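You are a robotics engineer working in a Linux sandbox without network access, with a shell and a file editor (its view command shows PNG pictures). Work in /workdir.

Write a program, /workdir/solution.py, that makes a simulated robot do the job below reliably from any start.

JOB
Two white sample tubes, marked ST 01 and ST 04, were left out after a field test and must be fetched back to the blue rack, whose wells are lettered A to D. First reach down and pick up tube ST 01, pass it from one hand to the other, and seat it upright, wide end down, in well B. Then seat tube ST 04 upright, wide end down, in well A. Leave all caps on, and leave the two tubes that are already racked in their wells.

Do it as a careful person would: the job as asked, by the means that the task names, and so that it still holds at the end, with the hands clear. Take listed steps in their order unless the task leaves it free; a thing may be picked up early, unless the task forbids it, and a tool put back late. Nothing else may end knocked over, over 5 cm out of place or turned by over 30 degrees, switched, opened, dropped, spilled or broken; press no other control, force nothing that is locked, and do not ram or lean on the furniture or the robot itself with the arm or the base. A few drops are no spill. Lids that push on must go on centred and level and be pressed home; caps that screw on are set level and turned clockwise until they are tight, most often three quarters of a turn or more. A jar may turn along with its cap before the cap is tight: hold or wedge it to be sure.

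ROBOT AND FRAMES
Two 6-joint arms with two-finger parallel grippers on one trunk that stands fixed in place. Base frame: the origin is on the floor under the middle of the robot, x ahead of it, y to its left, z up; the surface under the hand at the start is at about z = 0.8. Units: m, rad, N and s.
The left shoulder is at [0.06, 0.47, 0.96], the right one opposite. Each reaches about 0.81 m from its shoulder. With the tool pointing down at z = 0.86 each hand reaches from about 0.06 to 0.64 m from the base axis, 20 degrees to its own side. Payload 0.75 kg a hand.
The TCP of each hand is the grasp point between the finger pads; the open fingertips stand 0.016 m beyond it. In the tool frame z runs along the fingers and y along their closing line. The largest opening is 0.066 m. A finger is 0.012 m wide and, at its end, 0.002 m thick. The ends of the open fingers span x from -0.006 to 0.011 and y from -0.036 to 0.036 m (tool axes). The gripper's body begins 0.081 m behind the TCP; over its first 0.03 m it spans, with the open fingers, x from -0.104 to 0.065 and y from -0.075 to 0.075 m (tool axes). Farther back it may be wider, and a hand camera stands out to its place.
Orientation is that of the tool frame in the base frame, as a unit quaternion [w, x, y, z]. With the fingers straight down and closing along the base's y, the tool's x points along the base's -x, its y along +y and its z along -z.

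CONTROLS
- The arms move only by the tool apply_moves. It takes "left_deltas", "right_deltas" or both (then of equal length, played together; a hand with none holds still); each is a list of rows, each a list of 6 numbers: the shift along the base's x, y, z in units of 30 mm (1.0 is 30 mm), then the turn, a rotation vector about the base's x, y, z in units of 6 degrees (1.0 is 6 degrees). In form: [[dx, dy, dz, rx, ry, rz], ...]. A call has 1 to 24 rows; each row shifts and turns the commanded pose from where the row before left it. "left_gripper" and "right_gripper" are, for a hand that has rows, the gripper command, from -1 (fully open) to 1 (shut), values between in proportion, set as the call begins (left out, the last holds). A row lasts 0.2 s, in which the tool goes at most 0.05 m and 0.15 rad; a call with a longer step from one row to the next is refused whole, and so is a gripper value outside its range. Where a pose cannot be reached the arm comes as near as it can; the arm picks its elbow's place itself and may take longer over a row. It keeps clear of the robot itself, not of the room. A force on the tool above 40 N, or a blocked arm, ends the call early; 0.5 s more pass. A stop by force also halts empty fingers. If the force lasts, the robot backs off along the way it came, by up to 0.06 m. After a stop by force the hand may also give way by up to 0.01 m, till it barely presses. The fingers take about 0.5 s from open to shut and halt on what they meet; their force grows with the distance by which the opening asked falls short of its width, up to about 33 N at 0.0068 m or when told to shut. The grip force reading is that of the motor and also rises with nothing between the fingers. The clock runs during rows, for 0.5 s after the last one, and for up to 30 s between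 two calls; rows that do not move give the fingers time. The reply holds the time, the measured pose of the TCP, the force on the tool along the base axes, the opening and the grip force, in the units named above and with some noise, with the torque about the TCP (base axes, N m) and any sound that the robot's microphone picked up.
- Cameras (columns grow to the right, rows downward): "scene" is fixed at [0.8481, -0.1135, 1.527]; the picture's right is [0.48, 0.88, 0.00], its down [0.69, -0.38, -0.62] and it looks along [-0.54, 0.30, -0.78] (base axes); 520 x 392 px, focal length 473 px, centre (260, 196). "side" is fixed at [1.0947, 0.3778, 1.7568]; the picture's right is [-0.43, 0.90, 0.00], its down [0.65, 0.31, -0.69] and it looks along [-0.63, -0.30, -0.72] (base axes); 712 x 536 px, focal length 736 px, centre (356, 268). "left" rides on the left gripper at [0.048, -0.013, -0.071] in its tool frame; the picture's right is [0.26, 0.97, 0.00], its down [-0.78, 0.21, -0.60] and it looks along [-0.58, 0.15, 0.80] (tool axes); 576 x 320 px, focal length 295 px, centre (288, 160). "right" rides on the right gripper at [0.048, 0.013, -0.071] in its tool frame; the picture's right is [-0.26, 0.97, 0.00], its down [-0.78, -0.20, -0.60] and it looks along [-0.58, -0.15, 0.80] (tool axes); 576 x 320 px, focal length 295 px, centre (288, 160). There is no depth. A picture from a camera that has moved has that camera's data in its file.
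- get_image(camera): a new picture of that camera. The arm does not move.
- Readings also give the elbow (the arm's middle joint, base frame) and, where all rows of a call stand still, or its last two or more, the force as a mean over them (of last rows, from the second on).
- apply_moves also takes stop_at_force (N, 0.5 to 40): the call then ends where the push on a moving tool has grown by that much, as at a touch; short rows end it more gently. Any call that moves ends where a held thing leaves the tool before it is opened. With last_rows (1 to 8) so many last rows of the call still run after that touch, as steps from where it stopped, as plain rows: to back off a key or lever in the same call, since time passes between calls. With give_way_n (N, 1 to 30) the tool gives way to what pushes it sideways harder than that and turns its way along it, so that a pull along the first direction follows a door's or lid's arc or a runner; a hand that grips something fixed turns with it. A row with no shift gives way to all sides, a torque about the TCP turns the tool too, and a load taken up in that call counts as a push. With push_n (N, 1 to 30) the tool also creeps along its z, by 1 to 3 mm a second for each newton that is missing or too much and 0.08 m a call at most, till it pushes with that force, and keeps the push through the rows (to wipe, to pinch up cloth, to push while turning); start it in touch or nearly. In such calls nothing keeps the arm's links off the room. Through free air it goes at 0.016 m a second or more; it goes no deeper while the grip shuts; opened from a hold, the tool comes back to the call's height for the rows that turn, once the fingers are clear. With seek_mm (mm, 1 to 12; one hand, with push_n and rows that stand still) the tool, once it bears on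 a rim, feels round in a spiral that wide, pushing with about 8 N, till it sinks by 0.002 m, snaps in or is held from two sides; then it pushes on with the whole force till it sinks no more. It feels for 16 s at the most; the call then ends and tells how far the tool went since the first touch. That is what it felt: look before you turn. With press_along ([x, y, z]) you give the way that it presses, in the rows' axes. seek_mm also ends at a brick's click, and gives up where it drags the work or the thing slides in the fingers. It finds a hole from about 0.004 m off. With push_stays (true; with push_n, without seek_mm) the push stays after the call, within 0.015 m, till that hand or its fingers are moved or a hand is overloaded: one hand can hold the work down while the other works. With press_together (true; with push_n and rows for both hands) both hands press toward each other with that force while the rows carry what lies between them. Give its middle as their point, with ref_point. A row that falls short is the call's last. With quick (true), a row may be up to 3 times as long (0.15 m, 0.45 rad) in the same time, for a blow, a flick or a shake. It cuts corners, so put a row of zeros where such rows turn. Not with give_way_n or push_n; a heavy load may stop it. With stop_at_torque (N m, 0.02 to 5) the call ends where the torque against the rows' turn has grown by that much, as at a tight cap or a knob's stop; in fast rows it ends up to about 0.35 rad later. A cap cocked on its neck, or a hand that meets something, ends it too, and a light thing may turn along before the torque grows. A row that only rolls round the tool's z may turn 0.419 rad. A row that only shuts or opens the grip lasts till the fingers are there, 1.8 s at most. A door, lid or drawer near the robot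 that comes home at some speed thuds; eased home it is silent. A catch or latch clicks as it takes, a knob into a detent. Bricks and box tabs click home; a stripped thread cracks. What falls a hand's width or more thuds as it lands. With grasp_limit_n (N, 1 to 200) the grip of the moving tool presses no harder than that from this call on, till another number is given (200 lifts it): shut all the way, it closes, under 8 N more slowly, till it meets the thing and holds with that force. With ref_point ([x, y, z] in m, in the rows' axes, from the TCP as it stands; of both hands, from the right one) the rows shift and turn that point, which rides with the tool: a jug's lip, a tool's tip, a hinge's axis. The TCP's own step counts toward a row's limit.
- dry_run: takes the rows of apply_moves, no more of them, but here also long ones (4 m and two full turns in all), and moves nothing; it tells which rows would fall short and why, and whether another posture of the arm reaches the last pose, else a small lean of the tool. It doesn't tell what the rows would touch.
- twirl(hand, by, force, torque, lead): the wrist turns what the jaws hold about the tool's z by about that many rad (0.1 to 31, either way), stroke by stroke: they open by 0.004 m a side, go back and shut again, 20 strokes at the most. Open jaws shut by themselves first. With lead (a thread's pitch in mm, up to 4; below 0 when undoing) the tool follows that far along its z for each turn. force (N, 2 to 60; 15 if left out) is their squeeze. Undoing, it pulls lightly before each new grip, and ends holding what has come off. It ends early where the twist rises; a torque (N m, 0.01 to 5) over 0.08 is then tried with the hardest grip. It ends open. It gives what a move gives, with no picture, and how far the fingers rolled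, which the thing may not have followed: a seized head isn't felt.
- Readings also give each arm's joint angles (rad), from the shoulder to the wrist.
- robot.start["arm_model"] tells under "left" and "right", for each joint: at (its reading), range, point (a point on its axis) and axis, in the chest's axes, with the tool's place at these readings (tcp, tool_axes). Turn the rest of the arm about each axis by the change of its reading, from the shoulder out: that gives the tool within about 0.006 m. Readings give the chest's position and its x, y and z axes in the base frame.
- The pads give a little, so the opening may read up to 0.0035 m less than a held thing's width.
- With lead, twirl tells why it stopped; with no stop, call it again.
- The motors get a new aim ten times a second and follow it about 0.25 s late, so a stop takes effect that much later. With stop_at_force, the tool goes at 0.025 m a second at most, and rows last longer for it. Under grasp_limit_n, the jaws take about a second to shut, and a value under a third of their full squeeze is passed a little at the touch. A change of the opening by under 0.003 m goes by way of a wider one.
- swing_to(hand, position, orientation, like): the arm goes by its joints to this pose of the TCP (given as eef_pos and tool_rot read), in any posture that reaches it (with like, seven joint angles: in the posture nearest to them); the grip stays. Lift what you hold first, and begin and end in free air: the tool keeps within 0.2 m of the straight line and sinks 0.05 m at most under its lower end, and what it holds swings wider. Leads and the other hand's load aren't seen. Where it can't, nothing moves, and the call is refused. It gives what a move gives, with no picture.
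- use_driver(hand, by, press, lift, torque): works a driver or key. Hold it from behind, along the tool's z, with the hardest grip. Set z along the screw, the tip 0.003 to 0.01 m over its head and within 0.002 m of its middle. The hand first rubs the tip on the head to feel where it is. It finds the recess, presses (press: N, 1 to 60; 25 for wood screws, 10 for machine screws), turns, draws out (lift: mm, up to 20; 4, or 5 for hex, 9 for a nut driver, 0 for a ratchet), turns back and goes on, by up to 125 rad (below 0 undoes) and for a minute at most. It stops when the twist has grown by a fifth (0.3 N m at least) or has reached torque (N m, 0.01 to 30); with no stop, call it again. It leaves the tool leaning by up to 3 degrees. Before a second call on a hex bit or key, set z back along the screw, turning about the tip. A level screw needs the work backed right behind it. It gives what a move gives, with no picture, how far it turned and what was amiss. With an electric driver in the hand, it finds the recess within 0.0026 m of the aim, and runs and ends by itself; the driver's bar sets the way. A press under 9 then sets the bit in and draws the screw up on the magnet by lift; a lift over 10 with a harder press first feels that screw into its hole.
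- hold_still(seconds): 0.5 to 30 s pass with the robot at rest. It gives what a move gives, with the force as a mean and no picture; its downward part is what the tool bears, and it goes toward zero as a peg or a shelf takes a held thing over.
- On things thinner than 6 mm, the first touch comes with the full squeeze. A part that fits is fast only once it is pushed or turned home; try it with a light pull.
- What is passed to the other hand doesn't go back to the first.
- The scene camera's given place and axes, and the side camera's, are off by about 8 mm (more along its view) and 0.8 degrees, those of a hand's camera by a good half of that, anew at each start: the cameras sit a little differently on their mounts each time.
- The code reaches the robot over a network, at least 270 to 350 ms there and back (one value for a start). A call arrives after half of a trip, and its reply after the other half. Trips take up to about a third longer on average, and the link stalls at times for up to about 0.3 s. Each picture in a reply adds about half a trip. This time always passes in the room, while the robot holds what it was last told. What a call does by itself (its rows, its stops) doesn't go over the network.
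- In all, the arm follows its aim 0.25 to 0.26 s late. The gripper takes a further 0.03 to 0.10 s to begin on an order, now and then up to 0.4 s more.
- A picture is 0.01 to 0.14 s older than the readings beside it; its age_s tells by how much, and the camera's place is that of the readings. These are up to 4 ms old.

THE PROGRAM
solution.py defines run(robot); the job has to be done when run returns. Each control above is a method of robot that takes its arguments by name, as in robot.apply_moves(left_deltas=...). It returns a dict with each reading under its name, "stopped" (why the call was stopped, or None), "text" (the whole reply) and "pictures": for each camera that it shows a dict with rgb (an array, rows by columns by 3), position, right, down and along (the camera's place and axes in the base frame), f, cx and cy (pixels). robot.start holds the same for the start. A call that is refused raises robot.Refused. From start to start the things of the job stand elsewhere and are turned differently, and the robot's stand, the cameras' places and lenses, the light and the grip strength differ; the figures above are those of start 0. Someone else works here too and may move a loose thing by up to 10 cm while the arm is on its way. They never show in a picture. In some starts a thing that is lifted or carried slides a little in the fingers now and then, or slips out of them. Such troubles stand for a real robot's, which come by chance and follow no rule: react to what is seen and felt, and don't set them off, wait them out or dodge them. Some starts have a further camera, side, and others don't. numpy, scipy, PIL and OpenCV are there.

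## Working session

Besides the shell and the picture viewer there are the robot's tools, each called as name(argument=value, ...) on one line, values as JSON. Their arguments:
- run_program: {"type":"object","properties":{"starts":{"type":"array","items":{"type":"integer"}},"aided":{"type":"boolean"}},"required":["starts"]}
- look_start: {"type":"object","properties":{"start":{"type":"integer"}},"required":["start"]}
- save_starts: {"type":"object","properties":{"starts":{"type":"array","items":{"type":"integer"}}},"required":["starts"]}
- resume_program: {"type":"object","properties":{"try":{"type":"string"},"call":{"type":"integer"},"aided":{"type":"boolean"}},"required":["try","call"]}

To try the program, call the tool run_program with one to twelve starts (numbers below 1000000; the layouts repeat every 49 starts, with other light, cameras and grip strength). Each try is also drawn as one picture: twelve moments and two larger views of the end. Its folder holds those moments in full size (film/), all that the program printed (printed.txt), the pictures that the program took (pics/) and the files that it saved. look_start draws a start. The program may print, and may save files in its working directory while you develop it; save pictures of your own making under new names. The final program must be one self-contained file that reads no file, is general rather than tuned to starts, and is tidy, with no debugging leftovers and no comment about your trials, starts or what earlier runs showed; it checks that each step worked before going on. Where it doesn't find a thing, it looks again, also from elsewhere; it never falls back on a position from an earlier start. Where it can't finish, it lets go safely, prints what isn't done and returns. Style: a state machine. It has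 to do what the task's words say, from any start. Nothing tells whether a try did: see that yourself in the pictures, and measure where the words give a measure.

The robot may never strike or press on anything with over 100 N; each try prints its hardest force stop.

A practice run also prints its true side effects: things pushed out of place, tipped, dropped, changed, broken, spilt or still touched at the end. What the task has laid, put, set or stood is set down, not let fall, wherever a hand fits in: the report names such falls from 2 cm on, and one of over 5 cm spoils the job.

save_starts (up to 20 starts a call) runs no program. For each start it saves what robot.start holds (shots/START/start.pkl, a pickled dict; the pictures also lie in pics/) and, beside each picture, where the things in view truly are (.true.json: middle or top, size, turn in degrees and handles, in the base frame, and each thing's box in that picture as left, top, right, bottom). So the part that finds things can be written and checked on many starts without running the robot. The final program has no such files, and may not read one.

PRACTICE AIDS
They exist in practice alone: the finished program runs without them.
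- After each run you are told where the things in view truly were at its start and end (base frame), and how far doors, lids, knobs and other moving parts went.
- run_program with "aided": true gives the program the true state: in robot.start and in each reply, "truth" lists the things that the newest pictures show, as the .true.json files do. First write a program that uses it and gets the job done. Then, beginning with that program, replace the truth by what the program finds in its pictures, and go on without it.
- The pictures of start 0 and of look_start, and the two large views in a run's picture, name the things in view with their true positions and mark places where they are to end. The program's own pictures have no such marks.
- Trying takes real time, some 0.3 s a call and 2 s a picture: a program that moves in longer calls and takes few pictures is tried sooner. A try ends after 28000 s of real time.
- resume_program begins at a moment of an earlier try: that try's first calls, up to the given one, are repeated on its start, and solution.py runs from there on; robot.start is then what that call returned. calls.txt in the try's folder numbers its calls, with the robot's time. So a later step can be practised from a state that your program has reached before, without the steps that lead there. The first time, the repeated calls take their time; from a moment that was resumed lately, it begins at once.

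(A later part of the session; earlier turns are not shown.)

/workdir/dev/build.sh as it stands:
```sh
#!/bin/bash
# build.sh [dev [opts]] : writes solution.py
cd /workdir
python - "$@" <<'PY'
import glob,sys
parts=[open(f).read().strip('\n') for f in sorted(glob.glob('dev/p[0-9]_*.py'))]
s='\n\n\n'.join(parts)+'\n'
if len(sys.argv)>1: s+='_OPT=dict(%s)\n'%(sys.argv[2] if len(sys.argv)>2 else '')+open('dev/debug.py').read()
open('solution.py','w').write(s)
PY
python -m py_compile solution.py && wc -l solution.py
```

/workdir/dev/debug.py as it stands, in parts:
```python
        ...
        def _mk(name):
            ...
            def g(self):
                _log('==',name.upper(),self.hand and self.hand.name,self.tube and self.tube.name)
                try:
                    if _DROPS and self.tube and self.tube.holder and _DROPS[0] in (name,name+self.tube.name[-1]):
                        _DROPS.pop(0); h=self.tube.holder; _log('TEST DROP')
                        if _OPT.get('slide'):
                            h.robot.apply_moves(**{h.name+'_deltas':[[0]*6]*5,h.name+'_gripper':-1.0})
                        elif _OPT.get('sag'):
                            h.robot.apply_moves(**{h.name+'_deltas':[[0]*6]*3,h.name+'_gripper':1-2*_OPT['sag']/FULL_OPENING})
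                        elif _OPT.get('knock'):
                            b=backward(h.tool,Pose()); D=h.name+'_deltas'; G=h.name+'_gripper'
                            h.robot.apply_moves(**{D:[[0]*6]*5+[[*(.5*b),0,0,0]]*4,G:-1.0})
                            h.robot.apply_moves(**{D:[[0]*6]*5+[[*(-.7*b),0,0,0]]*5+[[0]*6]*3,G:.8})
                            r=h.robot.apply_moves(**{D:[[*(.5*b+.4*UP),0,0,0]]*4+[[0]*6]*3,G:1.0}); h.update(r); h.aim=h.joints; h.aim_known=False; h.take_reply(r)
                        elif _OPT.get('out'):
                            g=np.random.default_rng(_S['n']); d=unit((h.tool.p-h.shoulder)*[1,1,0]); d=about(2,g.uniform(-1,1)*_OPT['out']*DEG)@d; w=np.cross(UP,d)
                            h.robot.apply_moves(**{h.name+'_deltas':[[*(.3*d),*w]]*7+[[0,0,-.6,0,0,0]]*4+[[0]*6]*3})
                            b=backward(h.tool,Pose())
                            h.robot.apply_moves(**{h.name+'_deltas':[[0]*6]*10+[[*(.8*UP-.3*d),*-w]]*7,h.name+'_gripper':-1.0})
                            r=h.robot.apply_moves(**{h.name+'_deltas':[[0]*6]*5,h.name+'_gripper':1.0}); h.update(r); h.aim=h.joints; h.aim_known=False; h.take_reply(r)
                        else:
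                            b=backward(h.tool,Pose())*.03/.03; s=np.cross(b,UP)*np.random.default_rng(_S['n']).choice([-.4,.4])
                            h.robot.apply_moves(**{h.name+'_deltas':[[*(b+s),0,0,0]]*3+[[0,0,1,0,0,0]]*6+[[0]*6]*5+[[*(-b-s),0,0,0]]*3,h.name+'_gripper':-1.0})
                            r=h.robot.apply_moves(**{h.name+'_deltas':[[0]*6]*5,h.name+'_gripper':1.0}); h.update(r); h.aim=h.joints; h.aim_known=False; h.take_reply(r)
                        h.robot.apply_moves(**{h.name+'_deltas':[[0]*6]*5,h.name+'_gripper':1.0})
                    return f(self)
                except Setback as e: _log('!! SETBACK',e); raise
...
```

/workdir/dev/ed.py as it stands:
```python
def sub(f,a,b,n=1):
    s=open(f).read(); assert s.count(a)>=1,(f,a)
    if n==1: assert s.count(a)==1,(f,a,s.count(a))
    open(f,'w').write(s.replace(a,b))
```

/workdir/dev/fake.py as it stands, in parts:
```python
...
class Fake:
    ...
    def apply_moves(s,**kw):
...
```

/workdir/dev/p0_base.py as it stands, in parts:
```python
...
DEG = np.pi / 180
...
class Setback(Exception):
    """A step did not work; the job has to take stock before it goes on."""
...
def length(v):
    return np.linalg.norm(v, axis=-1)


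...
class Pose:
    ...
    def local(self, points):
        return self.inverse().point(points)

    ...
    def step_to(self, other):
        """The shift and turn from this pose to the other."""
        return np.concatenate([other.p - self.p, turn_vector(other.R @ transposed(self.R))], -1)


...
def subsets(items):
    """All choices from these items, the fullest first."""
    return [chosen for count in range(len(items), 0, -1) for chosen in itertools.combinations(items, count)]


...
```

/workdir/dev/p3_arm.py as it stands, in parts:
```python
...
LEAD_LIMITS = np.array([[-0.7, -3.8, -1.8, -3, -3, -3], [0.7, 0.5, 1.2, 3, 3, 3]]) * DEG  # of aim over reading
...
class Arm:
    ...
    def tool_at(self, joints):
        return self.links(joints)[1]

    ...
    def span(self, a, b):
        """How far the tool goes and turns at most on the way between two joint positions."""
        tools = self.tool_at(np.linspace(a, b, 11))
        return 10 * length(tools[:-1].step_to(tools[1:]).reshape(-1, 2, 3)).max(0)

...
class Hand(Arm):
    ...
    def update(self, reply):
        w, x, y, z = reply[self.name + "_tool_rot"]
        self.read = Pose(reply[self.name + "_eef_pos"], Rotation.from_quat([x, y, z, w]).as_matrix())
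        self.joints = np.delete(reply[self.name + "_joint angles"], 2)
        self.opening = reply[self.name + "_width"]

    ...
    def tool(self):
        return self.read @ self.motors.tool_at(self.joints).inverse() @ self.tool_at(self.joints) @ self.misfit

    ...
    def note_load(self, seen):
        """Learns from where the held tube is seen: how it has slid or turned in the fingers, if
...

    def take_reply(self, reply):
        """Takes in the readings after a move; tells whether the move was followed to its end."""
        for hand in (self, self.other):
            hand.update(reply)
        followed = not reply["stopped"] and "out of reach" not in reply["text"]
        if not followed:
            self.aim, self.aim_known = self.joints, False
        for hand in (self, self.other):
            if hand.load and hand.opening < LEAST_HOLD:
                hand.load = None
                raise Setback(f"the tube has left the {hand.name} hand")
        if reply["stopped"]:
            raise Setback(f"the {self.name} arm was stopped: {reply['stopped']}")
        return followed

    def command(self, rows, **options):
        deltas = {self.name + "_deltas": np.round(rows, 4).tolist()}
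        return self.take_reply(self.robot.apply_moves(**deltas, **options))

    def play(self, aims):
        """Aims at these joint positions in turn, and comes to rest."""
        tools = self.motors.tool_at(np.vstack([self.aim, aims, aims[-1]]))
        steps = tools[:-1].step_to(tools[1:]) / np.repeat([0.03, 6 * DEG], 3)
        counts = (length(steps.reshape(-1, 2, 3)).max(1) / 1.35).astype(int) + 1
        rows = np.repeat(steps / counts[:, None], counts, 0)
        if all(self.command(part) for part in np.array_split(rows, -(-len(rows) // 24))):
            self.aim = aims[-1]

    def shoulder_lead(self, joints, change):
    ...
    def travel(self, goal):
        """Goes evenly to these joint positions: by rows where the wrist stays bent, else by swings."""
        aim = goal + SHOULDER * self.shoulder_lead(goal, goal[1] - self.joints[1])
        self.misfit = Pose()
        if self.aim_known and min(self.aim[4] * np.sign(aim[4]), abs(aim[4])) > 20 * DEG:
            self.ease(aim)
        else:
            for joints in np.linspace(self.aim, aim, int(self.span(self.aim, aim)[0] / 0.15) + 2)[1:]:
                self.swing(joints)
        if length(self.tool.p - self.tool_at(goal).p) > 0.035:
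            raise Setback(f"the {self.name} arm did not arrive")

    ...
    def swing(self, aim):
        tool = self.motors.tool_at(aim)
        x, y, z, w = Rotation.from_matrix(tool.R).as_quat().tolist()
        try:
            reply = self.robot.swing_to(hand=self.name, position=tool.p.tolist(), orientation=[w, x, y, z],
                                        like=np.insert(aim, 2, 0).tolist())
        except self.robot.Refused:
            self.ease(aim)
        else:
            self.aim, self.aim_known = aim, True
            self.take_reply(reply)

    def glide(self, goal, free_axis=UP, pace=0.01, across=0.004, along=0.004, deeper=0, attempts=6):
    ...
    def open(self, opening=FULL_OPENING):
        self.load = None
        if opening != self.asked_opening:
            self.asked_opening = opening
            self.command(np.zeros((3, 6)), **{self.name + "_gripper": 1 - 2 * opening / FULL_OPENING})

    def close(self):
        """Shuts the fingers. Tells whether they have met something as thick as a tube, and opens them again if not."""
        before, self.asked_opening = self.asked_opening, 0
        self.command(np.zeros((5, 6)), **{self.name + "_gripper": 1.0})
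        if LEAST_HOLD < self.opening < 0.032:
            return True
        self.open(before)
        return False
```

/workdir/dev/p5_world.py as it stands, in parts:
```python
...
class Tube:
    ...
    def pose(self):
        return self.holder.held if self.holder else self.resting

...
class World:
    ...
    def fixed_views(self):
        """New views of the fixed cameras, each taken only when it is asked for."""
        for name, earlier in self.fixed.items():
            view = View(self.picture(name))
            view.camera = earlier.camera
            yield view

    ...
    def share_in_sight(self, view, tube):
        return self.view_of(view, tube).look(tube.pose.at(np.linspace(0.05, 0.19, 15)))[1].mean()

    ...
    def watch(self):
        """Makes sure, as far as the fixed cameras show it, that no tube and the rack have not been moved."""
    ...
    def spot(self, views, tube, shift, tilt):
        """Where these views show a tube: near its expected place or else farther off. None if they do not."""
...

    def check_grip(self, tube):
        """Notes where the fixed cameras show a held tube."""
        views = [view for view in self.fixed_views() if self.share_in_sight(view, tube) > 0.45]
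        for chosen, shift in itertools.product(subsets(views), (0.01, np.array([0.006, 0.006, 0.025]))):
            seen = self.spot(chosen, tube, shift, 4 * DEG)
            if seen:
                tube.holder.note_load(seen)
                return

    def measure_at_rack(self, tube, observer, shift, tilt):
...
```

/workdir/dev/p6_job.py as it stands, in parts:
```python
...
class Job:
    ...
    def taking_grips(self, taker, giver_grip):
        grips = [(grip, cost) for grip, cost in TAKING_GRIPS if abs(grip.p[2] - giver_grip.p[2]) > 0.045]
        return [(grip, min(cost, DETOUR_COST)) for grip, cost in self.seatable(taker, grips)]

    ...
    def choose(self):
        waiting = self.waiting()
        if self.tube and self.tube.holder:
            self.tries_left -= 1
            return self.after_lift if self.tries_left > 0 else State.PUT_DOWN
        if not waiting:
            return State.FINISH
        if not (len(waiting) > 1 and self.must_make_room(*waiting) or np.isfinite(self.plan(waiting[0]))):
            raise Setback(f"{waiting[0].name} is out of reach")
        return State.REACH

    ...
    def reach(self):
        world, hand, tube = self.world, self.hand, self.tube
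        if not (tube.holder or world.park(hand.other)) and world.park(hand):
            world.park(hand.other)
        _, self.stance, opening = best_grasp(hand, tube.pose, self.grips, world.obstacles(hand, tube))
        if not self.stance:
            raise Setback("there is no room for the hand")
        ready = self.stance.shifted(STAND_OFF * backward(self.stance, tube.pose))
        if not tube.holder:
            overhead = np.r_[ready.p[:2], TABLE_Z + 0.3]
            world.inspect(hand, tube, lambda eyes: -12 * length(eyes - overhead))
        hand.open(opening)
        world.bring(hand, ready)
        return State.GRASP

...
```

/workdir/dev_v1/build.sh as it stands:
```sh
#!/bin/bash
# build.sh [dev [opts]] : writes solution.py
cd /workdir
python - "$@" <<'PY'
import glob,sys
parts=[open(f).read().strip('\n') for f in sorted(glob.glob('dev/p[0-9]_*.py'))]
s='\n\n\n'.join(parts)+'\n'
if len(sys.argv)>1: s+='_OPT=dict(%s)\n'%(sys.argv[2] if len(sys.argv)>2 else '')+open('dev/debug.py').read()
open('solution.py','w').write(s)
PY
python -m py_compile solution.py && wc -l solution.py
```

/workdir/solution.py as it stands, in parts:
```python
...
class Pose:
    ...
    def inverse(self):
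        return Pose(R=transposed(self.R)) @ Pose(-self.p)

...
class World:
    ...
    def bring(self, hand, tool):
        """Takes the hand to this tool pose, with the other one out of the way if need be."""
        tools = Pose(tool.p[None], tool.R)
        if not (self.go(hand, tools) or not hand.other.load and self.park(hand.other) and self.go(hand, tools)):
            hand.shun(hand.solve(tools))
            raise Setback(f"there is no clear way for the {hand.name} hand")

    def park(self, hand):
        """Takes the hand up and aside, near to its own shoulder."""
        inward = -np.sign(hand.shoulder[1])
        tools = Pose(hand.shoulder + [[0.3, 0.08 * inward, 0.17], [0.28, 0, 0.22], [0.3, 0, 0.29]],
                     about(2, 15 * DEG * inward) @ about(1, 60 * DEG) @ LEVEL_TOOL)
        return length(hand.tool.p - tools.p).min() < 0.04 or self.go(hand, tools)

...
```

```bash
cd /workdir/runs; grep -v "rack F\|rack left\|rack right" 038_start612345/log.txt | cut -c1-170 | sed -n 30,130p
```

```text
  19.5 #14   track 7 l ('like 0.73 37/38', [3.6, -0.9, -1.5], [0.4, 0.5, -0.0])
  19.5 #14   label [0.6  0.24 0.8 ] ('ST 01', np.float64(1.0))
  19.5 #14   error left [-6.4, -2.6, -0.2] [1.5, -0.7, -0.2] misfit [2.1, -0.8, -0.8]
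  19.5 #14   route left 3 cpu 0.1 q [21.1, 19.5, 126.4, -3.4, -34.1, 2.8] p [0.527 0.272 0.899]
  24.1 #16   arrived left miss [0.2, -1.4, 2.5] dq [0.2, -0.4, 0.3, -0.3, -0.5, 0.3]
  28.6 #19   arrived left miss [-0.7, -1.1, -0.1] dq [0.1, 0.1, 0.4, 0.2, -1.0, -0.2]
  31.3 #21   arrived left miss [3.7, -0.9, 3.8] dq [0.0, 0.0, -0.6, 0.5, -0.1, -0.4]
  31.3 #21 == GRASP left ST 01
  31.3 #23   track 8 l ('like 0.74 24/27', [1.3, 4.4, -2.0], [0.2, 0.3, -0.0])
  31.3 #23   label [0.6  0.24 0.8 ] ('ST 01', np.float64(1.0))
  31.3 #23   error left [-7.6, -11.9, 0.5] [1.0, -0.4, -1.6] misfit [-1.1, -0.4, 0.0]
  35.1 #24   glided left lead [0.1, -0.3, -0.7, 0.2, -0.0, -0.2] miss [1.7, -1.0, 1.3] [-0.0, -0.0, -0.2]
  35.1 #25   track 9 l ('like 0.73 20/25', [1.6, -0.8, 0.7], [0.8, -0.5, -0.0])
  35.1 #25   label [0.6  0.24 0.8 ] ('ST 01', np.float64(1.0))
  35.1 #25   error left [-8.6, -11.3, -0.8] [0.7, -1.2, -1.6] misfit [0.6, -0.2, -0.1]
  39.7 #27   glided left lead [-0.0, -0.3, -0.7, -0.2, -0.1, 0.1] miss [-0.4, 0.2, 0.8] [-0.2, -0.2, -0.2]
  39.7 #28   track 10 l ('like 0.40 12/13', [0.5, -0.3, -1.7], [0.3, 0.1, -0.0])
  39.7 #28   label [0.6  0.24 0.8 ] None
  39.7 #28   error left [-8.8, -10.6, 0.8] [0.9, -1.5, -1.5] misfit [-0.6, 0.0, -0.7]
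  39.7 #28   glided left lead [-0.0, -0.3, -0.7, -0.2, -0.1, 0.1] miss [-1.4, 0.3, -1.4] [-0.2, 0.0, -0.1]
  42.7 #29   closed left 0.0158
  42.7 #29 == LIFT left ST 01
  45.2 #30   glided left lead [-0.1, -2.8, -0.8, -1.8, -0.1, 2.0] miss [0.8, -1.1, 3.8] [-0.6, -0.3, -0.4]
  45.2 #31   truth new [([0.607, 0.242, 0.942], 1)]
  45.2 #32   track 11 FF ('like 0.77 65/76', [1.5, -1.8, 1.7], [0.2, 0.2, 0.0])
  45.2 #32   error left [-7.1, -11.8, 2.5] [0.8, -1.4, -1.4] misfit [-1.8, -0.5, 0.4]
  45.2 #32   grip left h 99.8 off [4.6, 0.0] pitch 22.1 roll 0.2 0.0157
  45.2 #32 == PRESENT left ST 01
  45.2 #32   route left 4 cpu 0.2 q [66.2, 13.1, 114.1, 29.4, -16.4, -23.8] p [ 0.297 -0.028  0.982]
  48.9 #34   arrived left miss [2.3, -2.7, 7.5] dq [0.1, -0.1, -0.8, -1.9, -0.0, 2.1]
  48.9 #35   truth new [([0.591, 0.21, 0.997], 3)]
  52.4 #37   arrived left miss [0.7, -2.2, 7.1] dq [0.3, 0.0, -1.0, -0.8, 0.4, 0.9]
  55.2 #39   arrived left miss [-1.4, -2.0, 1.3] dq [0.2, -0.1, 0.1, 0.5, -0.7, -0.5]
  56.5 #40   arrived left miss [-0.1, -2.4, -0.5] dq [0.1, 0.2, -0.0, 3.2, -0.6, -3.0]
  56.5 #41   truth new [([0.327, 0.001, 1.106], 2)]
  58.4 #42   arrived left miss [-0.6, -1.7, 0.3] dq [0.4, 0.2, 0.2, 4.8, -1.0, -4.5]
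  58.4 #43   truth new [([0.313, -0.018, 1.042], 2)]
  60.3 #44   arrived left miss [-0.2, -0.5, -0.3] dq [0.0, 0.1, 0.2, -0.1, -0.6, 0.2]
  60.3 #45   truth new [([0.299, -0.021, 0.978], 0)]
  60.3 #46   track 12 FF ('like 0.64 66/75', [0.9, -2.0, 1.4], [-0.0, 0.4, 0.0])
  60.3 #46   error left [-8.7, -10.5, 2.9] [-0.1, -1.4, -1.0] misfit [-1.0, -0.3, 0.2]
  60.3 #46   grip left h 99.8 off [4.6, 0.0] pitch 22.1 roll 0.2 0.0151
  60.3 #46 == REACH right ST 01
  60.3 #46 TEST DROP
  66.0 #48   route right 2 cpu 0.0 q [30.1, 19.1, 92.1, 68.8, 83.7, -110.0] p [ 0.338 -0.095  1.041]
  73.6 #50   arrived right miss [1.2, 3.2, 3.6] dq [0.1, 0.4, -1.0, 0.5, 0.4, -0.1]
  73.6 #50 == GRASP right ST 01
  73.6 #51   track 13 r None
  73.6 #51   track 14 r ('like 0.57 14/21', [-0.9, 83.3, -14.3], [-1.6, 6.8, -0.4])
  73.6 #51   label [0.3  0.04 0.87] (None, 0)
  73.6 #51 !! SETBACK what is seen does not square with the right arm's readings
  73.6 #51 == DRAW_BACK right ST 01
  76.4 #52   glided right lead [0.0, -2.3, -0.8, 0.2, 0.3, 0.3] miss [1.9, -1.5, -0.6] [-0.3, -0.1, -0.2]
  81.2 #53   glided left lead [0.3, -2.4, -0.7, -1.3, -0.3, 1.3] miss [1.9, -0.8, 5.5] [-0.5, -0.4, 2.7]
  81.2 #53 == SURVEY right ST 01
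  81.2 #54   truth new [([0.301, -0.014, 1.057], 3)]
  81.2 #55   stock [ 0.53  -0.069  0.8  ] [('ST 01', [0.292, -0.025, 1.044], [0.01, -0.0, 1.0]), ('ST 04', [0.416, 0.088, 0.8], [0.0, 0.0, 1.0])] [([0.421, 0.092, 0.895],
  81.2 #55 == CHOOSE right ST 01
  81.2 #55 == PRESENT right ST 01
  81.2 #55   route right 2 cpu 0.0 q [14.9, -27.5, 108.1, 0.1, 69.4, -0.1] p [ 0.36 -0.39  1.13]
  92.8 #57   arrived right miss [1.8, 0.0, 0.1] dq [0.1, 0.2, -0.0, -0.2, -0.2, 0.6]
  92.8 #57   route left 2 cpu 0.0 q [58.5, 20.0, 112.3, -36.2, -23.7, 29.2] p [ 0.301 -0.042  0.945]
  92.8 #58   truth new [([0.3, -0.015, 1.062], 3)]
  94.8 #59   arrived left miss [1.2, -0.3, 0.4] dq [-0.3, 0.1, 0.1, 2.3, -0.7, -2.4]
  94.8 #60   truth new [([0.323, -0.029, 0.996], 5)]
  96.8 #61   arrived left miss [0.9, -0.1, -0.1] dq [-0.3, 0.1, 0.3, -0.0, -1.0, 0.1]
  96.8 #62   truth new [([0.327, -0.033, 0.928], 6)]
  98.7 #63 !! SETBACK the left arm did not arrive
  98.7 #63 == DRAW_BACK right ST 01
  98.7 #63   glided right lead [0.1, -1.1, -0.2, -0.1, -0.2, 0.5] miss [0.0, 0.0, 0.0] [0.0, 0.0, 0.0]
 105.3 #65   glided left lead [-0.1, -2.5, -0.6, 1.4, 0.3, -1.3] miss [0.5, -0.2, 0.7] [-0.3, 0.0, 0.7]
 105.3 #65 == SURVEY right ST 01
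 105.3 #66   truth new [([0.317, -0.036, 1.066], 5)]
 105.3 #67   stock [ 0.53  -0.069  0.8  ] [('ST 01', [0.308, -0.047, 1.048], [-0.04, 0.06, 1.0]), ('ST 04', [0.416, 0.088, 0.8], [0.0, 0.0, 1.0])] [([0.421, 0.092, 0.895]
 105.3 #67 == CHOOSE right ST 01
 105.3 #67 == PRESENT right ST 01
 105.3 #67   route left 2 cpu 0.0 q [62.2, 0.6, 122.3, 1.5, -10.5, -0.1] p [0.285 0.019 1.021]
 113.4 #69   arrived left miss [-0.6, -0.3, 0.3] dq [0.2, -0.2, 0.1, 1.8, -0.0, -1.6]
 113.4 #70   truth new [([0.29, 0.035, 0.937], 4)]
 113.4 #71   track 15 FF None
 113.4 #71   track 16 FF ('like 0.74 59/73', [1.8, 4.7, -78.9], [-1.2, -3.3, -0.1])
 113.4 #71   error left [-8.3, -8.1, 1.9] [1.4, -3.5, -1.8] misfit [0.0, -0.8, -0.1]
 113.4 #71   grip left h 179.3 off [4.6, 0.0] pitch 19.7 roll 0.0 0.0175
 113.4 #71 == REACH right ST 01
 113.4 #71 !! SETBACK there is no room for the hand
 113.4 #71 == DRAW_BACK right ST 01
 113.4 #71   glided right lead [0.1, -0.9, -0.3, -0.1, -0.1, 0.4] miss [0.0, 0.0, 0.0] [0.0, 0.0, 0.0]
 120.7 #72   glided left lead [-0.1, -1.6, -0.8, 0.0, -0.1, -0.1] miss [6.9, -0.6, 1.8] [-0.1, -0.4, 1.1]
 120.7 #72 == SURVEY right ST 01
 120.7 #73   truth new [([0.281, 0.035, 1.141], 3)]
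 120.7 #74   stock [ 0.53  -0.069  0.8  ] [('ST 01', [0.28, 0.036, 1.047], [-0.02, -0.06, 1.0]), ('ST 04', [0.416, 0.088, 0.8], [0.0, 0.0, 1.0])] [([0.421, 0.092, 0.895],
 120.7 #74 == CHOOSE right ST 01
 120.7 #74 == PRESENT right ST 01
 120.7 #74   route left 3 cpu 0.1 q [41.6, -2.4, 123.7, -83.6, -43.1, 65.8] p [0.286 0.074 1.04 ]
 126.9 #75   arrived left miss [0.9, -0.7, -0.6] dq [-0.1, 0.2, 0.1, -2.6, -0.6, 2.4]
 126.9 #76   truth new [([0.363, 0.032, 1.115], 13)]
 129.1 #77   arrived left miss [0.6, -0.8, -1.0] dq [-0.2, 0.2, 0.1, 1.1, -0.6, -1.5]
 129.1 #78   truth new [([0.36, 0.023, 1.087], 15)]
 131.1 #79   arrived left miss [0.6, -0.1, -1.3] dq [-0.4, 0.3, 0.0, -0.2, -1.0, 0.3]
 131.1 #80   truth new [([0.329, 0.023, 1.04], 12)]
 134.1 #81   arrived left miss [0.3, -0.3, -1.1] dq [-0.1, 0.2, 0.1, 0.4, -0.3, -0.2]
```

```bash
cd /workdir/runs; grep -v "rack F\|rack left\|rack right" 038_start733001/log.txt | cut -c1-170 | grep -n "TEST DROP\|SETBACK" | head; grep -v "rack F\|rack left\|rack right" 038_start733001/log.txt | cut -c1-170 | awk '/TEST DROP/{c++} c>=1' | head -70
```

```text
71:  50.2 #42 TEST DROP
74:  58.9 #45 !! SETBACK the tube has left the left hand
85:  72.6 #54 !! SETBACK the right arm did not arrive
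93:  79.0 #57 !! SETBACK the right arm did not arrive
101:  84.0 #60 !! SETBACK the right arm did not arrive
109:  89.2 #63 !! SETBACK the right arm did not arrive
117:  95.0 #66 !! SETBACK the right arm did not arrive
125: 101.2 #69 !! SETBACK the right arm did not arrive
133: 106.5 #72 !! SETBACK the right arm did not arrive
141: 112.3 #75 !! SETBACK the right arm did not arrive
  50.2 #42 TEST DROP
  53.2 #43 TEXT heard: thud, thud
  55.3 #44   route right 2 cpu 0.0 q [19.5, 11.4, 103.7, 65.3, 76.0, -110.7] p [ 0.378 -0.171  1.021]
  58.9 #45 !! SETBACK the tube has left the left hand
  58.9 #45 == DRAW_BACK right ST 01
  58.9 #45   glided left lead [0.0, -0.6, -0.0, 1.1, -0.4, -1.0] miss [0.0, 0.0, 0.0] [0.0, 0.0, 0.0]
  60.7 #46   glided right lead [-2.3, -21.1, 1.8, -33.9, -3.3, 57.5] miss [0.0, 0.0, 5.4] [0.0, 0.0, 0.0]
  60.7 #46 == SURVEY right ST 01
  60.7 #47   truth new [([0.309, 0.024, 0.816], 93)]
  60.7 #48   stays False ST 01 [ 0.358 -0.099  0.8  ] cam [ 0.97 -0.16  1.38]
  60.7 #48   stays False ST 01 [ 0.358 -0.099  0.8  ] cam [0.77 0.57 1.37]
  60.7 #48   route left 2 cpu 0.0 q [15.1, -27.5, 107.8, -1.0, 70.4, -1.8] p [0.355 0.392 1.131]
  71.4 #53   arrived left miss [-0.5, 1.6, -2.3] dq [-0.2, 0.1, 0.1, -0.1, 0.4, 0.2]
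  71.4 #53   route right 2 cpu 0.0 q [14.9, -27.5, 108.1, 0.1, 69.4, -0.1] p [ 0.36 -0.39  1.13]
  72.6 #54 !! SETBACK the right arm did not arrive
  72.6 #54 == DRAW_BACK right ST 01
  72.6 #54   glided left lead [-0.1, -1.2, 0.1, -0.1, -0.0, 0.2] miss [0.0, 0.0, 0.0] [0.0, 0.0, 0.0]
  72.6 #54   glided right lead [-2.3, -21.2, 2.1, -33.9, -3.3, 57.6] miss [0.0, 0.0, 4.3] [0.0, 0.0, 0.0]
  72.6 #54 == SURVEY right ST 01
  72.6 #56   stays False ST 01 [ 0.358 -0.099  0.8  ] cam [ 0.97 -0.16  1.38]
  72.6 #56   stays False ST 01 [ 0.358 -0.099  0.8  ] cam [0.77 0.57 1.37]
  72.6 #56   route right 2 cpu 0.0 q [14.9, -27.5, 108.1, 0.1, 69.4, -0.1] p [ 0.36 -0.39  1.13]
  79.0 #57 !! SETBACK the right arm did not arrive
  79.0 #57 == DRAW_BACK right ST 01
  79.0 #57   glided left lead [-0.1, -1.1, -0.1, -0.1, -0.0, 0.2] miss [0.0, 0.0, 0.0] [0.0, 0.0, 0.0]
  79.0 #57   glided right lead [-2.4, -21.2, 2.1, -33.9, -3.3, 57.6] miss [0.0, 0.0, 4.7] [0.0, 0.0, 0.0]
  79.0 #57 == SURVEY right ST 01
  79.0 #59   stays False ST 01 [ 0.358 -0.099  0.8  ] cam [ 0.97 -0.16  1.38]
  79.0 #59   stays False ST 01 [ 0.358 -0.099  0.8  ] cam [0.77 0.57 1.37]
  79.0 #59   route right 2 cpu 0.0 q [14.9, -27.5, 108.1, 0.1, 69.4, -0.1] p [ 0.36 -0.39  1.13]
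  84.0 #60 !! SETBACK the right arm did not arrive
  84.0 #60 == DRAW_BACK right ST 01
  84.0 #60   glided left lead [-0.1, -1.0, -0.2, -0.1, -0.2, 0.2] miss [0.0, 0.0, 0.0] [0.0, 0.0, 0.0]
  84.0 #60   glided right lead [-2.4, -21.2, 2.1, -33.9, -3.3, 57.6] miss [0.0, 0.0, 4.6] [0.0, 0.0, 0.0]
  84.0 #60 == SURVEY right ST 01
  84.0 #62   stays False ST 01 [ 0.358 -0.099  0.8  ] cam [ 0.97 -0.16  1.38]
  84.0 #62   stays False ST 01 [ 0.358 -0.099  0.8  ] cam [0.77 0.57 1.37]
  84.0 #62   route right 2 cpu 0.0 q [14.9, -27.5, 108.1, 0.1, 69.4, -0.1] p [ 0.36 -0.39  1.13]
  89.2 #63 !! SETBACK the right arm did not arrive
  89.2 #63 == DRAW_BACK right ST 01
  89.2 #63   glided left lead [-0.0, -1.0, -0.2, -0.0, -0.2, 0.2] miss [0.0, 0.0, 0.0] [0.0, 0.0, 0.0]
  89.2 #63   glided right lead [-2.4, -21.4, 2.1, -33.9, -3.3, 57.6] miss [0.0, 0.0, 5.4] [0.0, 0.0, 0.0]
  89.2 #63 == SURVEY right ST 01
  89.2 #65   stays False ST 01 [ 0.358 -0.099  0.8  ] cam [ 0.97 -0.16  1.38]
  89.2 #65   stays False ST 01 [ 0.358 -0.099  0.8  ] cam [0.77 0.57 1.37]
  89.2 #65   route right 2 cpu 0.0 q [14.9, -27.5, 108.1, 0.1, 69.4, -0.1] p [ 0.36 -0.39  1.13]
  95.0 #66 !! SETBACK the right arm did not arrive
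  95.0 #66 == DRAW_BACK right ST 01
  95.0 #66   glided left lead [-0.0, -0.8, -0.3, -0.0, -0.2, 0.2] miss [0.0, 0.0, 0.0] [0.0, 0.0, 0.0]
  95.0 #66   glided right lead [-2.4, -21.4, 2.1, -33.9, -3.3, 57.6] miss [0.0, 0.0, 5.4] [0.0, 0.0, 0.0]
  95.0 #66 == SURVEY right ST 01
  95.0 #68   stays False ST 01 [ 0.358 -0.099  0.8  ] cam [ 0.97 -0.16  1.38]
  95.0 #68   stays False ST 01 [ 0.358 -0.099  0.8  ] cam [0.77 0.57 1.37]
  95.0 #68   route right 2 cpu 0.0 q [14.9, -27.5, 108.1, 0.1, 69.4, -0.1] p [ 0.36 -0.39  1.13]
 101.2 #69 !! SETBACK the right arm did not arrive
 101.2 #69 == DRAW_BACK right ST 01
 101.2 #69   glided left lead [-0.0, -0.8, -0.2, -0.0, -0.2, 0.2] miss [0.0, 0.0, 0.0] [0.0, 0.0, 0.0]
 101.2 #69   glided right lead [-2.4, -21.4, 2.1, -33.9, -3.3, 57.6] miss [0.0, 0.0, 5.4] [0.0, 0.0, 0.0]
 101.2 #69 == SURVEY right ST 01
 101.2 #71   stays False ST 01 [ 0.358 -0.099  0.8  ] cam [ 0.97 -0.16  1.38]
 101.2 #71   stays False ST 01 [ 0.358 -0.099  0.8  ] cam [0.77 0.57 1.37]
 101.2 #71   route right 2 cpu 0.0 q [14.9, -27.5, 108.1, 0.1, 69.4, -0.1] p [ 0.36 -0.39  1.13]
 106.5 #72 !! SETBACK the right arm did not arrive
 106.5 #72 == DRAW_BACK right ST 01
 106.5 #72   glided left lead [-0.0, -0.8, -0.2, -0.0, -0.2, 0.2] miss [0.0, 0.0, 0.0] [0.0, 0.0, 0.0]
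 106.5 #72   glided right lead [-2.4, -21.4, 2.1, -33.9, -3.3, 57.6] miss [0.0, 0.0, 5.4] [0.0, 0.0, 0.0]
 106.5 #72 == SURVEY right ST 01
 106.5 #74   stays False ST 01 [ 0.358 -0.099  0.8  ] cam [ 0.97 -0.16  1.38]
 106.5 #74   stays False ST 01 [ 0.358 -0.099  0.8  ] cam [0.77 0.57 1.37]
 106.5 #74   route right 2 cpu 0.0 q [14.9, -27.5, 108.1, 0.1, 69.4, -0.1] p [ 0.36 -0.39  1.13]
```

```bash
cd /workdir/dev; for f in p3_arm p5_world p6_job; do cp $f.py old/${f}_038.py; done
python - <<'E'
from ed import sub
sub('p3_arm.py','''    def take_reply(self, reply):
        """Takes in the readings after a move; tells whether the move was followed to its end."""
        for hand in (self, self.other):
            hand.update(reply)
        followed = not reply["stopped"] and "out of reach" not in reply["text"]
        if not followed:
            self.aim, self.aim_known = self.joints, False
''','''    def take_reply(self, reply, aim):
        """Takes in the readings after a move to this aim; tells whether the move was followed to its end."""
        for hand in (self, self.other):
            hand.update(reply)
        followed = not reply["stopped"] and "out of reach" not in reply["text"]
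        self.aim, self.aim_known = (aim, self.aim_known) if followed else (self.joints, False)
''')
sub('p3_arm.py','''    def command(self, rows, **options):
        deltas = {self.name + "_deltas": np.round(rows, 4).tolist()}
        return self.take_reply(self.robot.apply_moves(**deltas, **options))
''','''    def command(self, rows, aim, **options):
        deltas = {self.name + "_deltas": np.round(rows, 4).tolist()}
        return self.take_reply(self.robot.apply_moves(**deltas, **options), aim)
''')
sub('p3_arm.py','''        tools = self.motors.tool_at(np.vstack([self.aim, aims, aims[-1]]))
        steps = tools[:-1].step_to(tools[1:]) / np.repeat([0.03, 6 * DEG], 3)
        counts = (length(steps.reshape(-1, 2, 3)).max(1) / 1.35).astype(int) + 1
        rows = np.repeat(steps / counts[:, None], counts, 0)
        if all(self.command(part) for part in np.array_split(rows, -(-len(rows) // 24))):
            self.aim = aims[-1]
''','''        aims = np.vstack([self.aim, aims, aims[-1]])
        tools = self.motors.tool_at(aims)
        steps = tools[:-1].step_to(tools[1:]) / np.repeat([0.03, 6 * DEG], 3)
        counts = (length(steps.reshape(-1, 2, 3)).max(1) / 1.35).astype(int) + 1
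        rows, turns = (np.repeat(moves / counts[:, None], counts, 0) for moves in (steps, np.diff(aims, axis=0)))
        for part in np.array_split(range(len(rows)), -(-len(rows) // 24)):
            if not self.command(rows[part], self.aim + turns[part].sum(0)):
                return
''')
sub('p3_arm.py','''            for joints in np.linspace(self.aim, aim, int(self.span(self.aim, aim)[0] / 0.15) + 2)[1:]:
                self.swing(joints)
        if length(self.tool.p - self.tool_at(goal).p) > 0.035:
            raise''','''            start = self.joints + np.clip(self.aim - self.joints, *LEAD_LIMITS)
            for joints in np.linspace(start, aim, int(self.span(start, aim)[0] / 0.15) + 2)[1:]:
                self.swing(joints)
        if length(self.tool.p - self.tool_at(goal).p) > 0.035:
            self.aim_known = False
            raise''')
sub('p3_arm.py','''            self.aim, self.aim_known = aim, True
            self.take_reply(reply)
''','''            self.aim_known = True
            self.take_reply(reply, aim)
''')
sub('p3_arm.py','''self.command(np.zeros((3, 6)), **{self.name + "_gripper": 1 - 2''','''self.command(np.zeros((3, 6)), self.aim, **{self.name + "_gripper": 1 - 2''')
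sub('p3_arm.py','''self.command(np.zeros((5, 6)), **{self.name''','''self.command(np.zeros((5, 6)), self.aim, **{self.name''')
sub('p5_world.py','''    def check_grip(self, tube):
        """Notes where the fixed cameras show a held tube."""
        views = [view for view in self.fixed_views() if self.share_in_sight(view, tube) > 0.45]
        for chosen, shift in itertools.product(subsets(views), (0.01, np.array([0.006, 0.006, 0.025]))):
            seen = self.spot(chosen, tube, shift, 4 * DEG)
            if seen:
                tube.holder.note_load(seen)
                return
''','''    def spot_held(self, tube):
        """Where the fixed cameras show a held tube; None if they do not."""
        views = [view for view in self.fixed_views() if self.share_in_sight(view, tube) > 0.45]
        for chosen, shift in itertools.product(subsets(views), (0.01, np.array([0.006, 0.006, 0.025]))):
            seen = self.spot(chosen, tube, shift, 4 * DEG)
            if seen:
                return seen
        return None

    def check_grip(self, tube):
        seen = self.spot_held(tube)
        if seen:
            tube.holder.note_load(seen)

    def has_slid(self, tube):
        seen = self.spot_held(tube)
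        return bool(seen) and abs(tube.pose.local(seen.p)[2]) > 0.02
''')
sub('p6_job.py','''            self.tries_left -= 1
''','''            self.tries_left -= 1
            self.world.check_grip(self.tube)
''')
sub('p6_job.py','''        if not tube.holder:
            world.watch()
        for gap''','''        if not tube.holder:
            world.watch()
        elif world.has_slid(tube):
            raise Setback("the tube has slid in the fingers")
        for gap''')
E
grep -n "take_reply" debug.py | cut -c1-60; sed -i 's/h.take_reply(r)/h.take_reply(r,h.aim)/' debug.py; sed -n '/def present/,/def let_go/p' p6_job.py; grep -v "rack F\|rack left\|rack right" ../runs/038_start612345/log.txt | cut -c1-150 | sed -n 131,215p | grep -v "truth new\|arrived"
```

```text
62:                            r=h.robot.apply_moves(**{D:[[
68:                            r=h.robot.apply_moves(**{h.na
72:                            r=h.robot.apply_moves(**{h.na
    def present(self):
        world, giver = self.world, self.tube.holder
        self.hand, self.grips = giver.other, self.taking_grips(giver.other, giver.load.inverse())
        grip, _ = min(self.grips, key=lambda option: option[1], default=(None, None))
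        tool = grip and meeting_place(giver, grip, world.things(), world.taken_places())
        if not tool:
            return State.PUT_DOWN
        world.park(self.hand)
        world.bring(giver, tool)
        world.check_grip(self.tube)
        return State.REACH

    def let_go(self):
 136.4 #85   track 17 FF ('like 0.44 49/50', [2.2, -1.5, 3.0], [-0.1, 0.1, -0.0])
 136.4 #85   error left [-7.7, -6.7, -0.7] [1.4, -2.3, -1.7] misfit [-0.2, 0.0, 0.2]
 136.4 #85   grip left h 179.3 off [4.6, 0.0] pitch 19.7 roll 0.0 0.0175
 136.4 #85 == REACH right ST 01
 136.4 #85   route right 2 cpu 0.0 q [67.2, 17.1, 128.9, -0.5, -48.4, -0.1] p [0.257 0.002 0.954]
 145.6 #90 == GRASP right ST 01
 145.6 #91   track 18 r ('like 0.94 18/22', [11.7, 0.2, -4.6], [1.3, 1.6, -0.0])
 145.6 #91   label [0.3  0.08 0.86] (None, 0)
 145.6 #91   error right [-9.6, -0.0, 1.6] [1.6, -1.3, 1.0] misfit [1.5, 0.1, 0.5]
 150.2 #93   glided right lead [-0.2, -0.1, -0.5, 0.0, -0.7, 0.2] miss [0.2, -1.2, 3.6] [0.4, -0.2, -0.2]
 150.2 #94   track 19 r ('like 0.79 19/26', [0.9, 1.3, -3.9], [0.0, -0.4, -0.0])
 150.2 #94   label [0.29 0.08 0.86] (None, 0)
 150.2 #94   error right [-10.5, -1.3, 5.7] [1.1, -1.4, 1.0] misfit [-0.8, 0.0, -0.7]
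 154.8 #96   glided right lead [0.1, -0.1, -0.8, -0.2, -0.6, 0.2] miss [0.0, -0.1, 0.2] [0.0, -0.2, 0.3]
 154.8 #97   track 20 r ('like 0.67 15/17', [0.1, -0.3, -2.3], [-0.0, -0.2, -0.0])
 154.8 #97   label [0.29 0.08 0.86] (None, 0)
 154.8 #97   error right [-10.8, -1.2, 8.2] [0.9, -1.4, 1.0] misfit [-1.6, 0.0, -0.4]
 154.8 #97   glided right lead [0.1, -0.1, -0.8, -0.2, -0.6, 0.2] miss [-0.9, -0.1, -1.1] [0.3, -0.1, 0.3]
 157.9 #98   closed right 0.0158
 157.9 #98 == LET_GO right ST 01
 164.3 #101   glided left lead [0.1, -1.7, 0.1, -0.0, -0.1, 0.3] miss [-0.2, -0.2, -1.2] [0.2, 0.3, -0.1]
 164.3 #103   track 21 FF ('like 0.87 69/76', [0.1, 0.3, 0.4], [-0.2, 0.0, -0.0])
 164.3 #103   error right [-10.6, -0.9, 8.5] [0.9, -1.7, 1.0] misfit [-1.2, -0.1, 0.0]
 164.3 #103   grip right h 91.7 off [3.9, 0.7] pitch 7.9 roll 0.3 0.0158
 164.3 #103 == HOVER right ST 01
 164.3 #103   route left 2 cpu 0.0 q [14.9, -27.4, 108.2, 2.2, 69.7, 0.9] p [0.355 0.382 1.132]
 173.9 #108   route right 3 cpu 0.2 q [57.6, 26.5, 76.8, 89.9, -48.4, -78.9] p [ 0.504 -0.039  1.11 ]
 182.4 #116   track 22 FF ('like 0.86 65/76', [3.0, 1.0, -0.2], [0.0, 0.5, -0.0])
 182.4 #116   error right [-5.3, -2.0, 7.2] [-0.9, -0.9, 0.2] misfit [0.1, 0.1, 0.9]
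 182.4 #116   grip right h 91.7 off [3.9, 0.7] pitch 7.9 roll 0.3 0.0158
 182.4 #116   route right 3 cpu 0.2 q [55.9, 41.9, 77.1, 76.0, -49.1, -58.1] p [ 0.533 -0.023  0.975]
 192.4 #122 == OBSERVE right ST 01
 192.4 #122   route left 2 cpu 0.0 q [26.6, 24.4, 76.6, 27.6, 70.4, -70.1] p [0.473 0.163 0.975]
 198.6 #126   error left [-5.2, -2.5, -2.6] [1.5, -0.6, -1.2] misfit [1.4, 0.4, 1.5]
 198.6 #126 == ALIGN right ST 01
 198.6 #127   error left [-5.7, -2.4, -2.9] [1.3, -0.5, -1.0] misfit [1.7, 0.3, 1.3]
 198.6 #129   track 23 lFF ('like 0.59 79/94', [-0.2, 1.3, -1.5], [0.5, 0.4, -0.0])
 198.6 #129   label [ 0.53 -0.03  0.87] None
 198.6 #129   measure foot [-3.9, 10.2, 66.6] c [-2.1, 11.6, 66.6] tilt [1.1, 0.8] TRUE c [-3.0, 12.0, 66.0] tilt 1 ft [0.873, 1.065]
 198.6 #129   error right [-6.7, 0.7, 6.5] [-1.1, -0.8, 0.6] misfit [0.9, 0.4, -0.0]
 203.5 #130   glided right lead [-0.1, -0.3, -0.1, -0.5, -0.8, 0.1] miss [-0.2, -3.3, -0.2] [-0.3, -0.4, -0.6]
 203.5 #131   error left [-6.1, -2.7, -2.5] [1.4, -0.4, -0.9] misfit [1.2, 0.1, 0.9]
 203.5 #133   track 24 lFF ('like 0.55 83/97', [0.1, -0.4, -0.7], [0.2, 0.2, -0.0])
 203.5 #133   label [ 0.53 -0.03  0.86] None
 203.5 #133   measure foot [-0.7, 3.0, 51.5] c [0.3, 2.8, 51.5] tilt [0.6, -0.2] TRUE c [0.0, 3.0, 51.0] tilt 0 ft [0.859, 1.049]
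 203.5 #133   error right [-6.6, 0.6, 5.9] [-1.2, -0.7, 0.7] misfit [1.0, -0.1, -0.0]
 207.8 #134   glided right lead [-0.1, -0.3, 0.0, -0.8, -0.6, 0.3] miss [-0.4, 0.4, -0.5] [-0.0, 0.0, 0.4]
 207.8 #135   error left [-6.0, -2.9, -2.3] [1.5, -0.4, -0.9] misfit [0.8, 0.2, 0.6]
 207.8 #137   track 25 lFF ('like 0.62 84/99', [-0.4, 0.2, -0.7], [0.0, -0.1, -0.0])
 207.8 #137   label [ 0.53 -0.04  0.84] None
 207.8 #137   measure foot [-0.1, -0.0, 36.7] c [-0.0, -0.2, 36.7] tilt [0.0, -0.1] TRUE c [-1.0, 0.0, 36.0] tilt 0 ft [0.844, 1.035]
 207.8 #137   error right [-7.0, 1.0, 5.2] [-1.1, -0.6, 0.8] misfit [1.1, 0.0, -0.2]
 207.8 #137 == LOWER right ST 01
 211.9 #138   glided right lead [-0.0, -0.3, -0.1, -0.7, -0.6, 0.2] miss [0.1, 0.7, 0.0] [0.0, -0.1, 0.1]
 215.2 #140   glided right lead [0.0, -0.4, -0.6, 0.2, -0.2, 0.1] miss [0.1, 0.8, 1.8] [0.3, 0.3, -0.2]
 219.9 #143   glided right lead [0.1, -0.3, -1.1, -0.5, -0.3, 0.1] miss [-0.1, 0.3, 5.0] [0.0, 0.0, 0.5]
 219.9 #144   error left [-6.4, -3.5, -2.7] [1.7, -0.6, -0.9] misfit [0.3, -0.2, 0.9]
 219.9 #146   track 26 lFF ('like 0.67 66/84', [-0.7, 0.5, 1.4], [-0.2, 0.1, -0.0])
 219.9 #146   label [ 0.53 -0.04  0.82] None
 219.9 #146   measure foot [-0.2, 0.1, 15.4] c [-0.5, 0.2, 15.4] tilt [-0.2, 0.1] TRUE c [0.0, 1.0, 15.0] tilt 0 ft [0.823, 1.013]
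 219.9 #146   error right [-7.6, 1.7, 6.7] [-1.2, -0.8, 0.9] misfit [-0.2, 0.2, -0.6]
 224.4 #147   glided right lead [0.0, -0.6, -0.8, -0.6, -0.3, 0.4] miss [-0.1, -1.6, -0.4] [0.0, 0.2, -0.2]
 224.4 #148   error left [-6.6, -3.6, -2.2] [1.8, -0.6, -0.8] misfit [-0.0, -0.4, 0.4]
 224.4 #150   track 27 lFF ('like 0.77 63/84', [-0.1, 0.2, 0.1], [-0.1, 0.0, -0.0])
```

```bash
cd /workdir/dev; python - <<'E'
from ed import sub
sub('p6_job.py','''        world, giver = self.world, self.tube.holder
        self.hand, self.grips = giver.other, self.taking_grips(giver.other, giver.load.inverse())
        grip, _ = min(self.grips, key=lambda option: option[1], default=(None, None))
''','''        world, giver = self.world, self.tube.holder
        self.hand = taker = giver.other
        grip, _ = min(self.taking_grips(taker, giver.load.inverse()), key=lambda option: option[1], default=(None, 0))
''')
sub('p6_job.py','''        world.park(self.hand)
        world.bring(giver, tool)
        world.check_grip(self.tube)
''','''        world.park(taker)
        world.bring(giver, tool)
        world.check_grip(self.tube)
        self.grips = self.taking_grips(taker, giver.load.inverse())
''')
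E
./build.sh && awk 'length>120' ../solution.py; ./build.sh dev "drop=['reach','hover4'],sag=0.0197"; cat summ.py | head -40
```

```text
2062 solution.py
2223 solution.py
import pickle, json, glob, os, sys
import numpy as np
for s in range(60):
    if not os.path.exists(f'shots/{s}/start.pkl'): continue
    d=pickle.load(open(f'shots/{s}/start.pkl','rb'))
    cams=list(d['pictures'])
    T={}
    for f in glob.glob(f'shots/{s}/pics/*.true.json'):
        for t in json.load(open(f))['things']:
            k=(t['name'],tuple(t.get('centre',t.get('top'))))
            T[k]=t
    tubes=[(k[1][:2],t['yaw'],t['tilt']) for k,t in T.items() if k[0]=='sample tube' and k[1][2]<0.9]
    A=[k[1] for k in T if k[0]=='rack well A']
    print(s,len(cams),np.round(d['left_eef_pos'],2),np.round(d['right_eef_pos'],2),tubes,A)
```

run_program(starts=[733001,612345], aided=true)

```text
start 733001: the program ran to its end; ended at 445 s after 299 calls; force stops 0; side effects: tube was dropped, not set down; picture: runs/039_start733001/film.png
truly, at the start (base frame, m): sample tube middle [0.497, 0.234, 0.895], turned 90.0 degrees; rack well B top [0.534, -0.132, 0.808], turned -90.0 degrees; sample tube middle [0.339, 0.079, 0.895], turned -44.0 degrees; rack well A top [0.534, -0.066, 0.808], turned -90.0 degrees; tube cap middle [0.339, 0.079, 0.986], turned -44.0 degrees; tube cap middle [0.497, 0.234, 0.986], turned 90.0 degrees; tube cap middle [0.534, -0.198, 0.995], turned -80.0 degrees; sample tube middle [0.534, -0.198, 0.903], turned -80.0 degrees; tube cap middle [0.534, -0.264, 0.995], turned -105.0 degrees; blue tube rack middle [0.53, -0.165, 0.819], turned -90.0 degrees; sample tube middle [0.534, -0.264, 0.903], turned -105.0 degrees; crust crumb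 middle [0.505, 0.159, 0.804], turned -71.0 degrees; crust crumb middle [0.519, 0.187, 0.804], turned -37.0 degrees; crust crumb middle [0.554, 0.271, 0.804], turned 0.0 degrees; crust crumb middle [0.555, 0.147, 0.803], turned 88.0 degrees; crust crumb middle [0.557, 0.315, 0.804], turned -38.0 degrees
truly, at the end (base frame, m): sample tube middle [0.534, -0.13, 0.903], turned -77.0 degrees; rack well B top [0.534, -0.132, 0.808], turned -90.0 degrees; sample tube middle [0.533, -0.065, 0.903], turned -39.0 degrees; rack well A top [0.534, -0.066, 0.808], turned -90.0 degrees; tube cap middle [0.534, -0.264, 0.995], turned -105.0 degrees; tube cap middle [0.534, -0.198, 0.995], turned -80.0 degrees; sample tube middle [0.534, -0.264, 0.903], turned -105.0 degrees; tube cap middle [0.534, -0.13, 0.995], turned -77.0 degrees; sample tube middle [0.534, -0.198, 0.903], turned -80.0 degrees; tube cap middle [0.533, -0.065, 0.995], turned -39.0 degrees; crust crumb middle [0.557, 0.315, 0.804], turned -38.0 degrees; crust crumb middle [0.554, 0.271, 0.804], turned 0.0 degrees; crust crumb middle [0.519, 0.187, 0.804], turned -37.0 degrees; blue tube rack middle [0.53, -0.165, 0.819], turned -90.0 degrees; grey rock core middle [0.545, -0.601, 0.809], turned -90.0 degrees; crust crumb middle [0.505, 0.159, 0.804], turned -71.0 degrees
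Could not reach for the tube: the tube has left the left hand
Both tubes are seated in their wells.

start 612345: the program ran to its end; ended at 359 s after 237 calls; force stops 0; side effects: none; picture: runs/039_start612345/film.png
truly, at the start (base frame, m): sample tube middle [0.607, 0.241, 0.895], turned -85.0 degrees; rack well B top [0.534, -0.032, 0.808], turned -90.0 degrees; sample tube middle [0.421, 0.092, 0.895], turned -86.0 degrees; rack well A top [0.534, 0.034, 0.808], turned -90.0 degrees; tube cap middle [0.421, 0.092, 0.986], turned -86.0 degrees; tube cap middle [0.534, -0.098, 0.995], turned -80.0 degrees; tube cap middle [0.534, -0.164, 0.995], turned -105.0 degrees; sample tube middle [0.534, -0.098, 0.903], turned -80.0 degrees; tube cap middle [0.607, 0.241, 0.986], turned -85.0 degrees; sample tube middle [0.534, -0.164, 0.903], turned -105.0 degrees; blue tube rack middle [0.53, -0.065, 0.819], turned -90.0 degrees; crust crumb middle [0.505, 0.259, 0.804], turned -71.0 degrees; crust crumb middle [0.519, 0.287, 0.804], turned -37.0 degrees; crust crumb middle [0.555, 0.247, 0.803], turned 88.0 degrees; crust crumb middle [0.564, 0.262, 0.803], turned 82.0 degrees; crust crumb middle [0.584, 0.298, 0.804], turned 28.0 degrees
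truly, at the end (base frame, m): sample tube middle [0.533, -0.031, 0.903], turned 155.0 degrees; rack well B top [0.534, -0.032, 0.808], turned -90.0 degrees; sample tube middle [0.534, 0.032, 0.903], turned -132.0 degrees; rack well A top [0.534, 0.034, 0.808], turned -90.0 degrees; tube cap middle [0.534, -0.164, 0.995], turned -105.0 degrees; tube cap middle [0.534, -0.098, 0.995], turned -80.0 degrees; sample tube middle [0.534, -0.164, 0.903], turned -105.0 degrees; crust crumb middle [0.519, 0.287, 0.804], turned -37.0 degrees; crust crumb middle [0.554, 0.371, 0.804], turned 0.0 degrees; crust crumb middle [0.505, 0.259, 0.804], turned -71.0 degrees; grey rock core middle [0.545, -0.501, 0.809], turned -90.0 degrees; brown rock core middle [0.545, -0.541, 0.809], turned -90.0 degrees; white core tray middle [0.545, -0.54, 0.806], turned -90.0 degrees; crust crumb middle [0.564, 0.262, 0.803], turned 82.0 degrees; crust crumb middle [0.555, 0.247, 0.803], turned 88.0 degrees; crust crumb middle [0.584, 0.298, 0.804], turned 28.0 degrees
truly, parts that move: tester power switch turns from 0 (shut) to 18 (open) degrees: -0 at the start, -0 to -0 on the way, -0 at the end
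Could not grasp the tube: the tube has slid in the fingers
Both tubes are seated in their wells.
```

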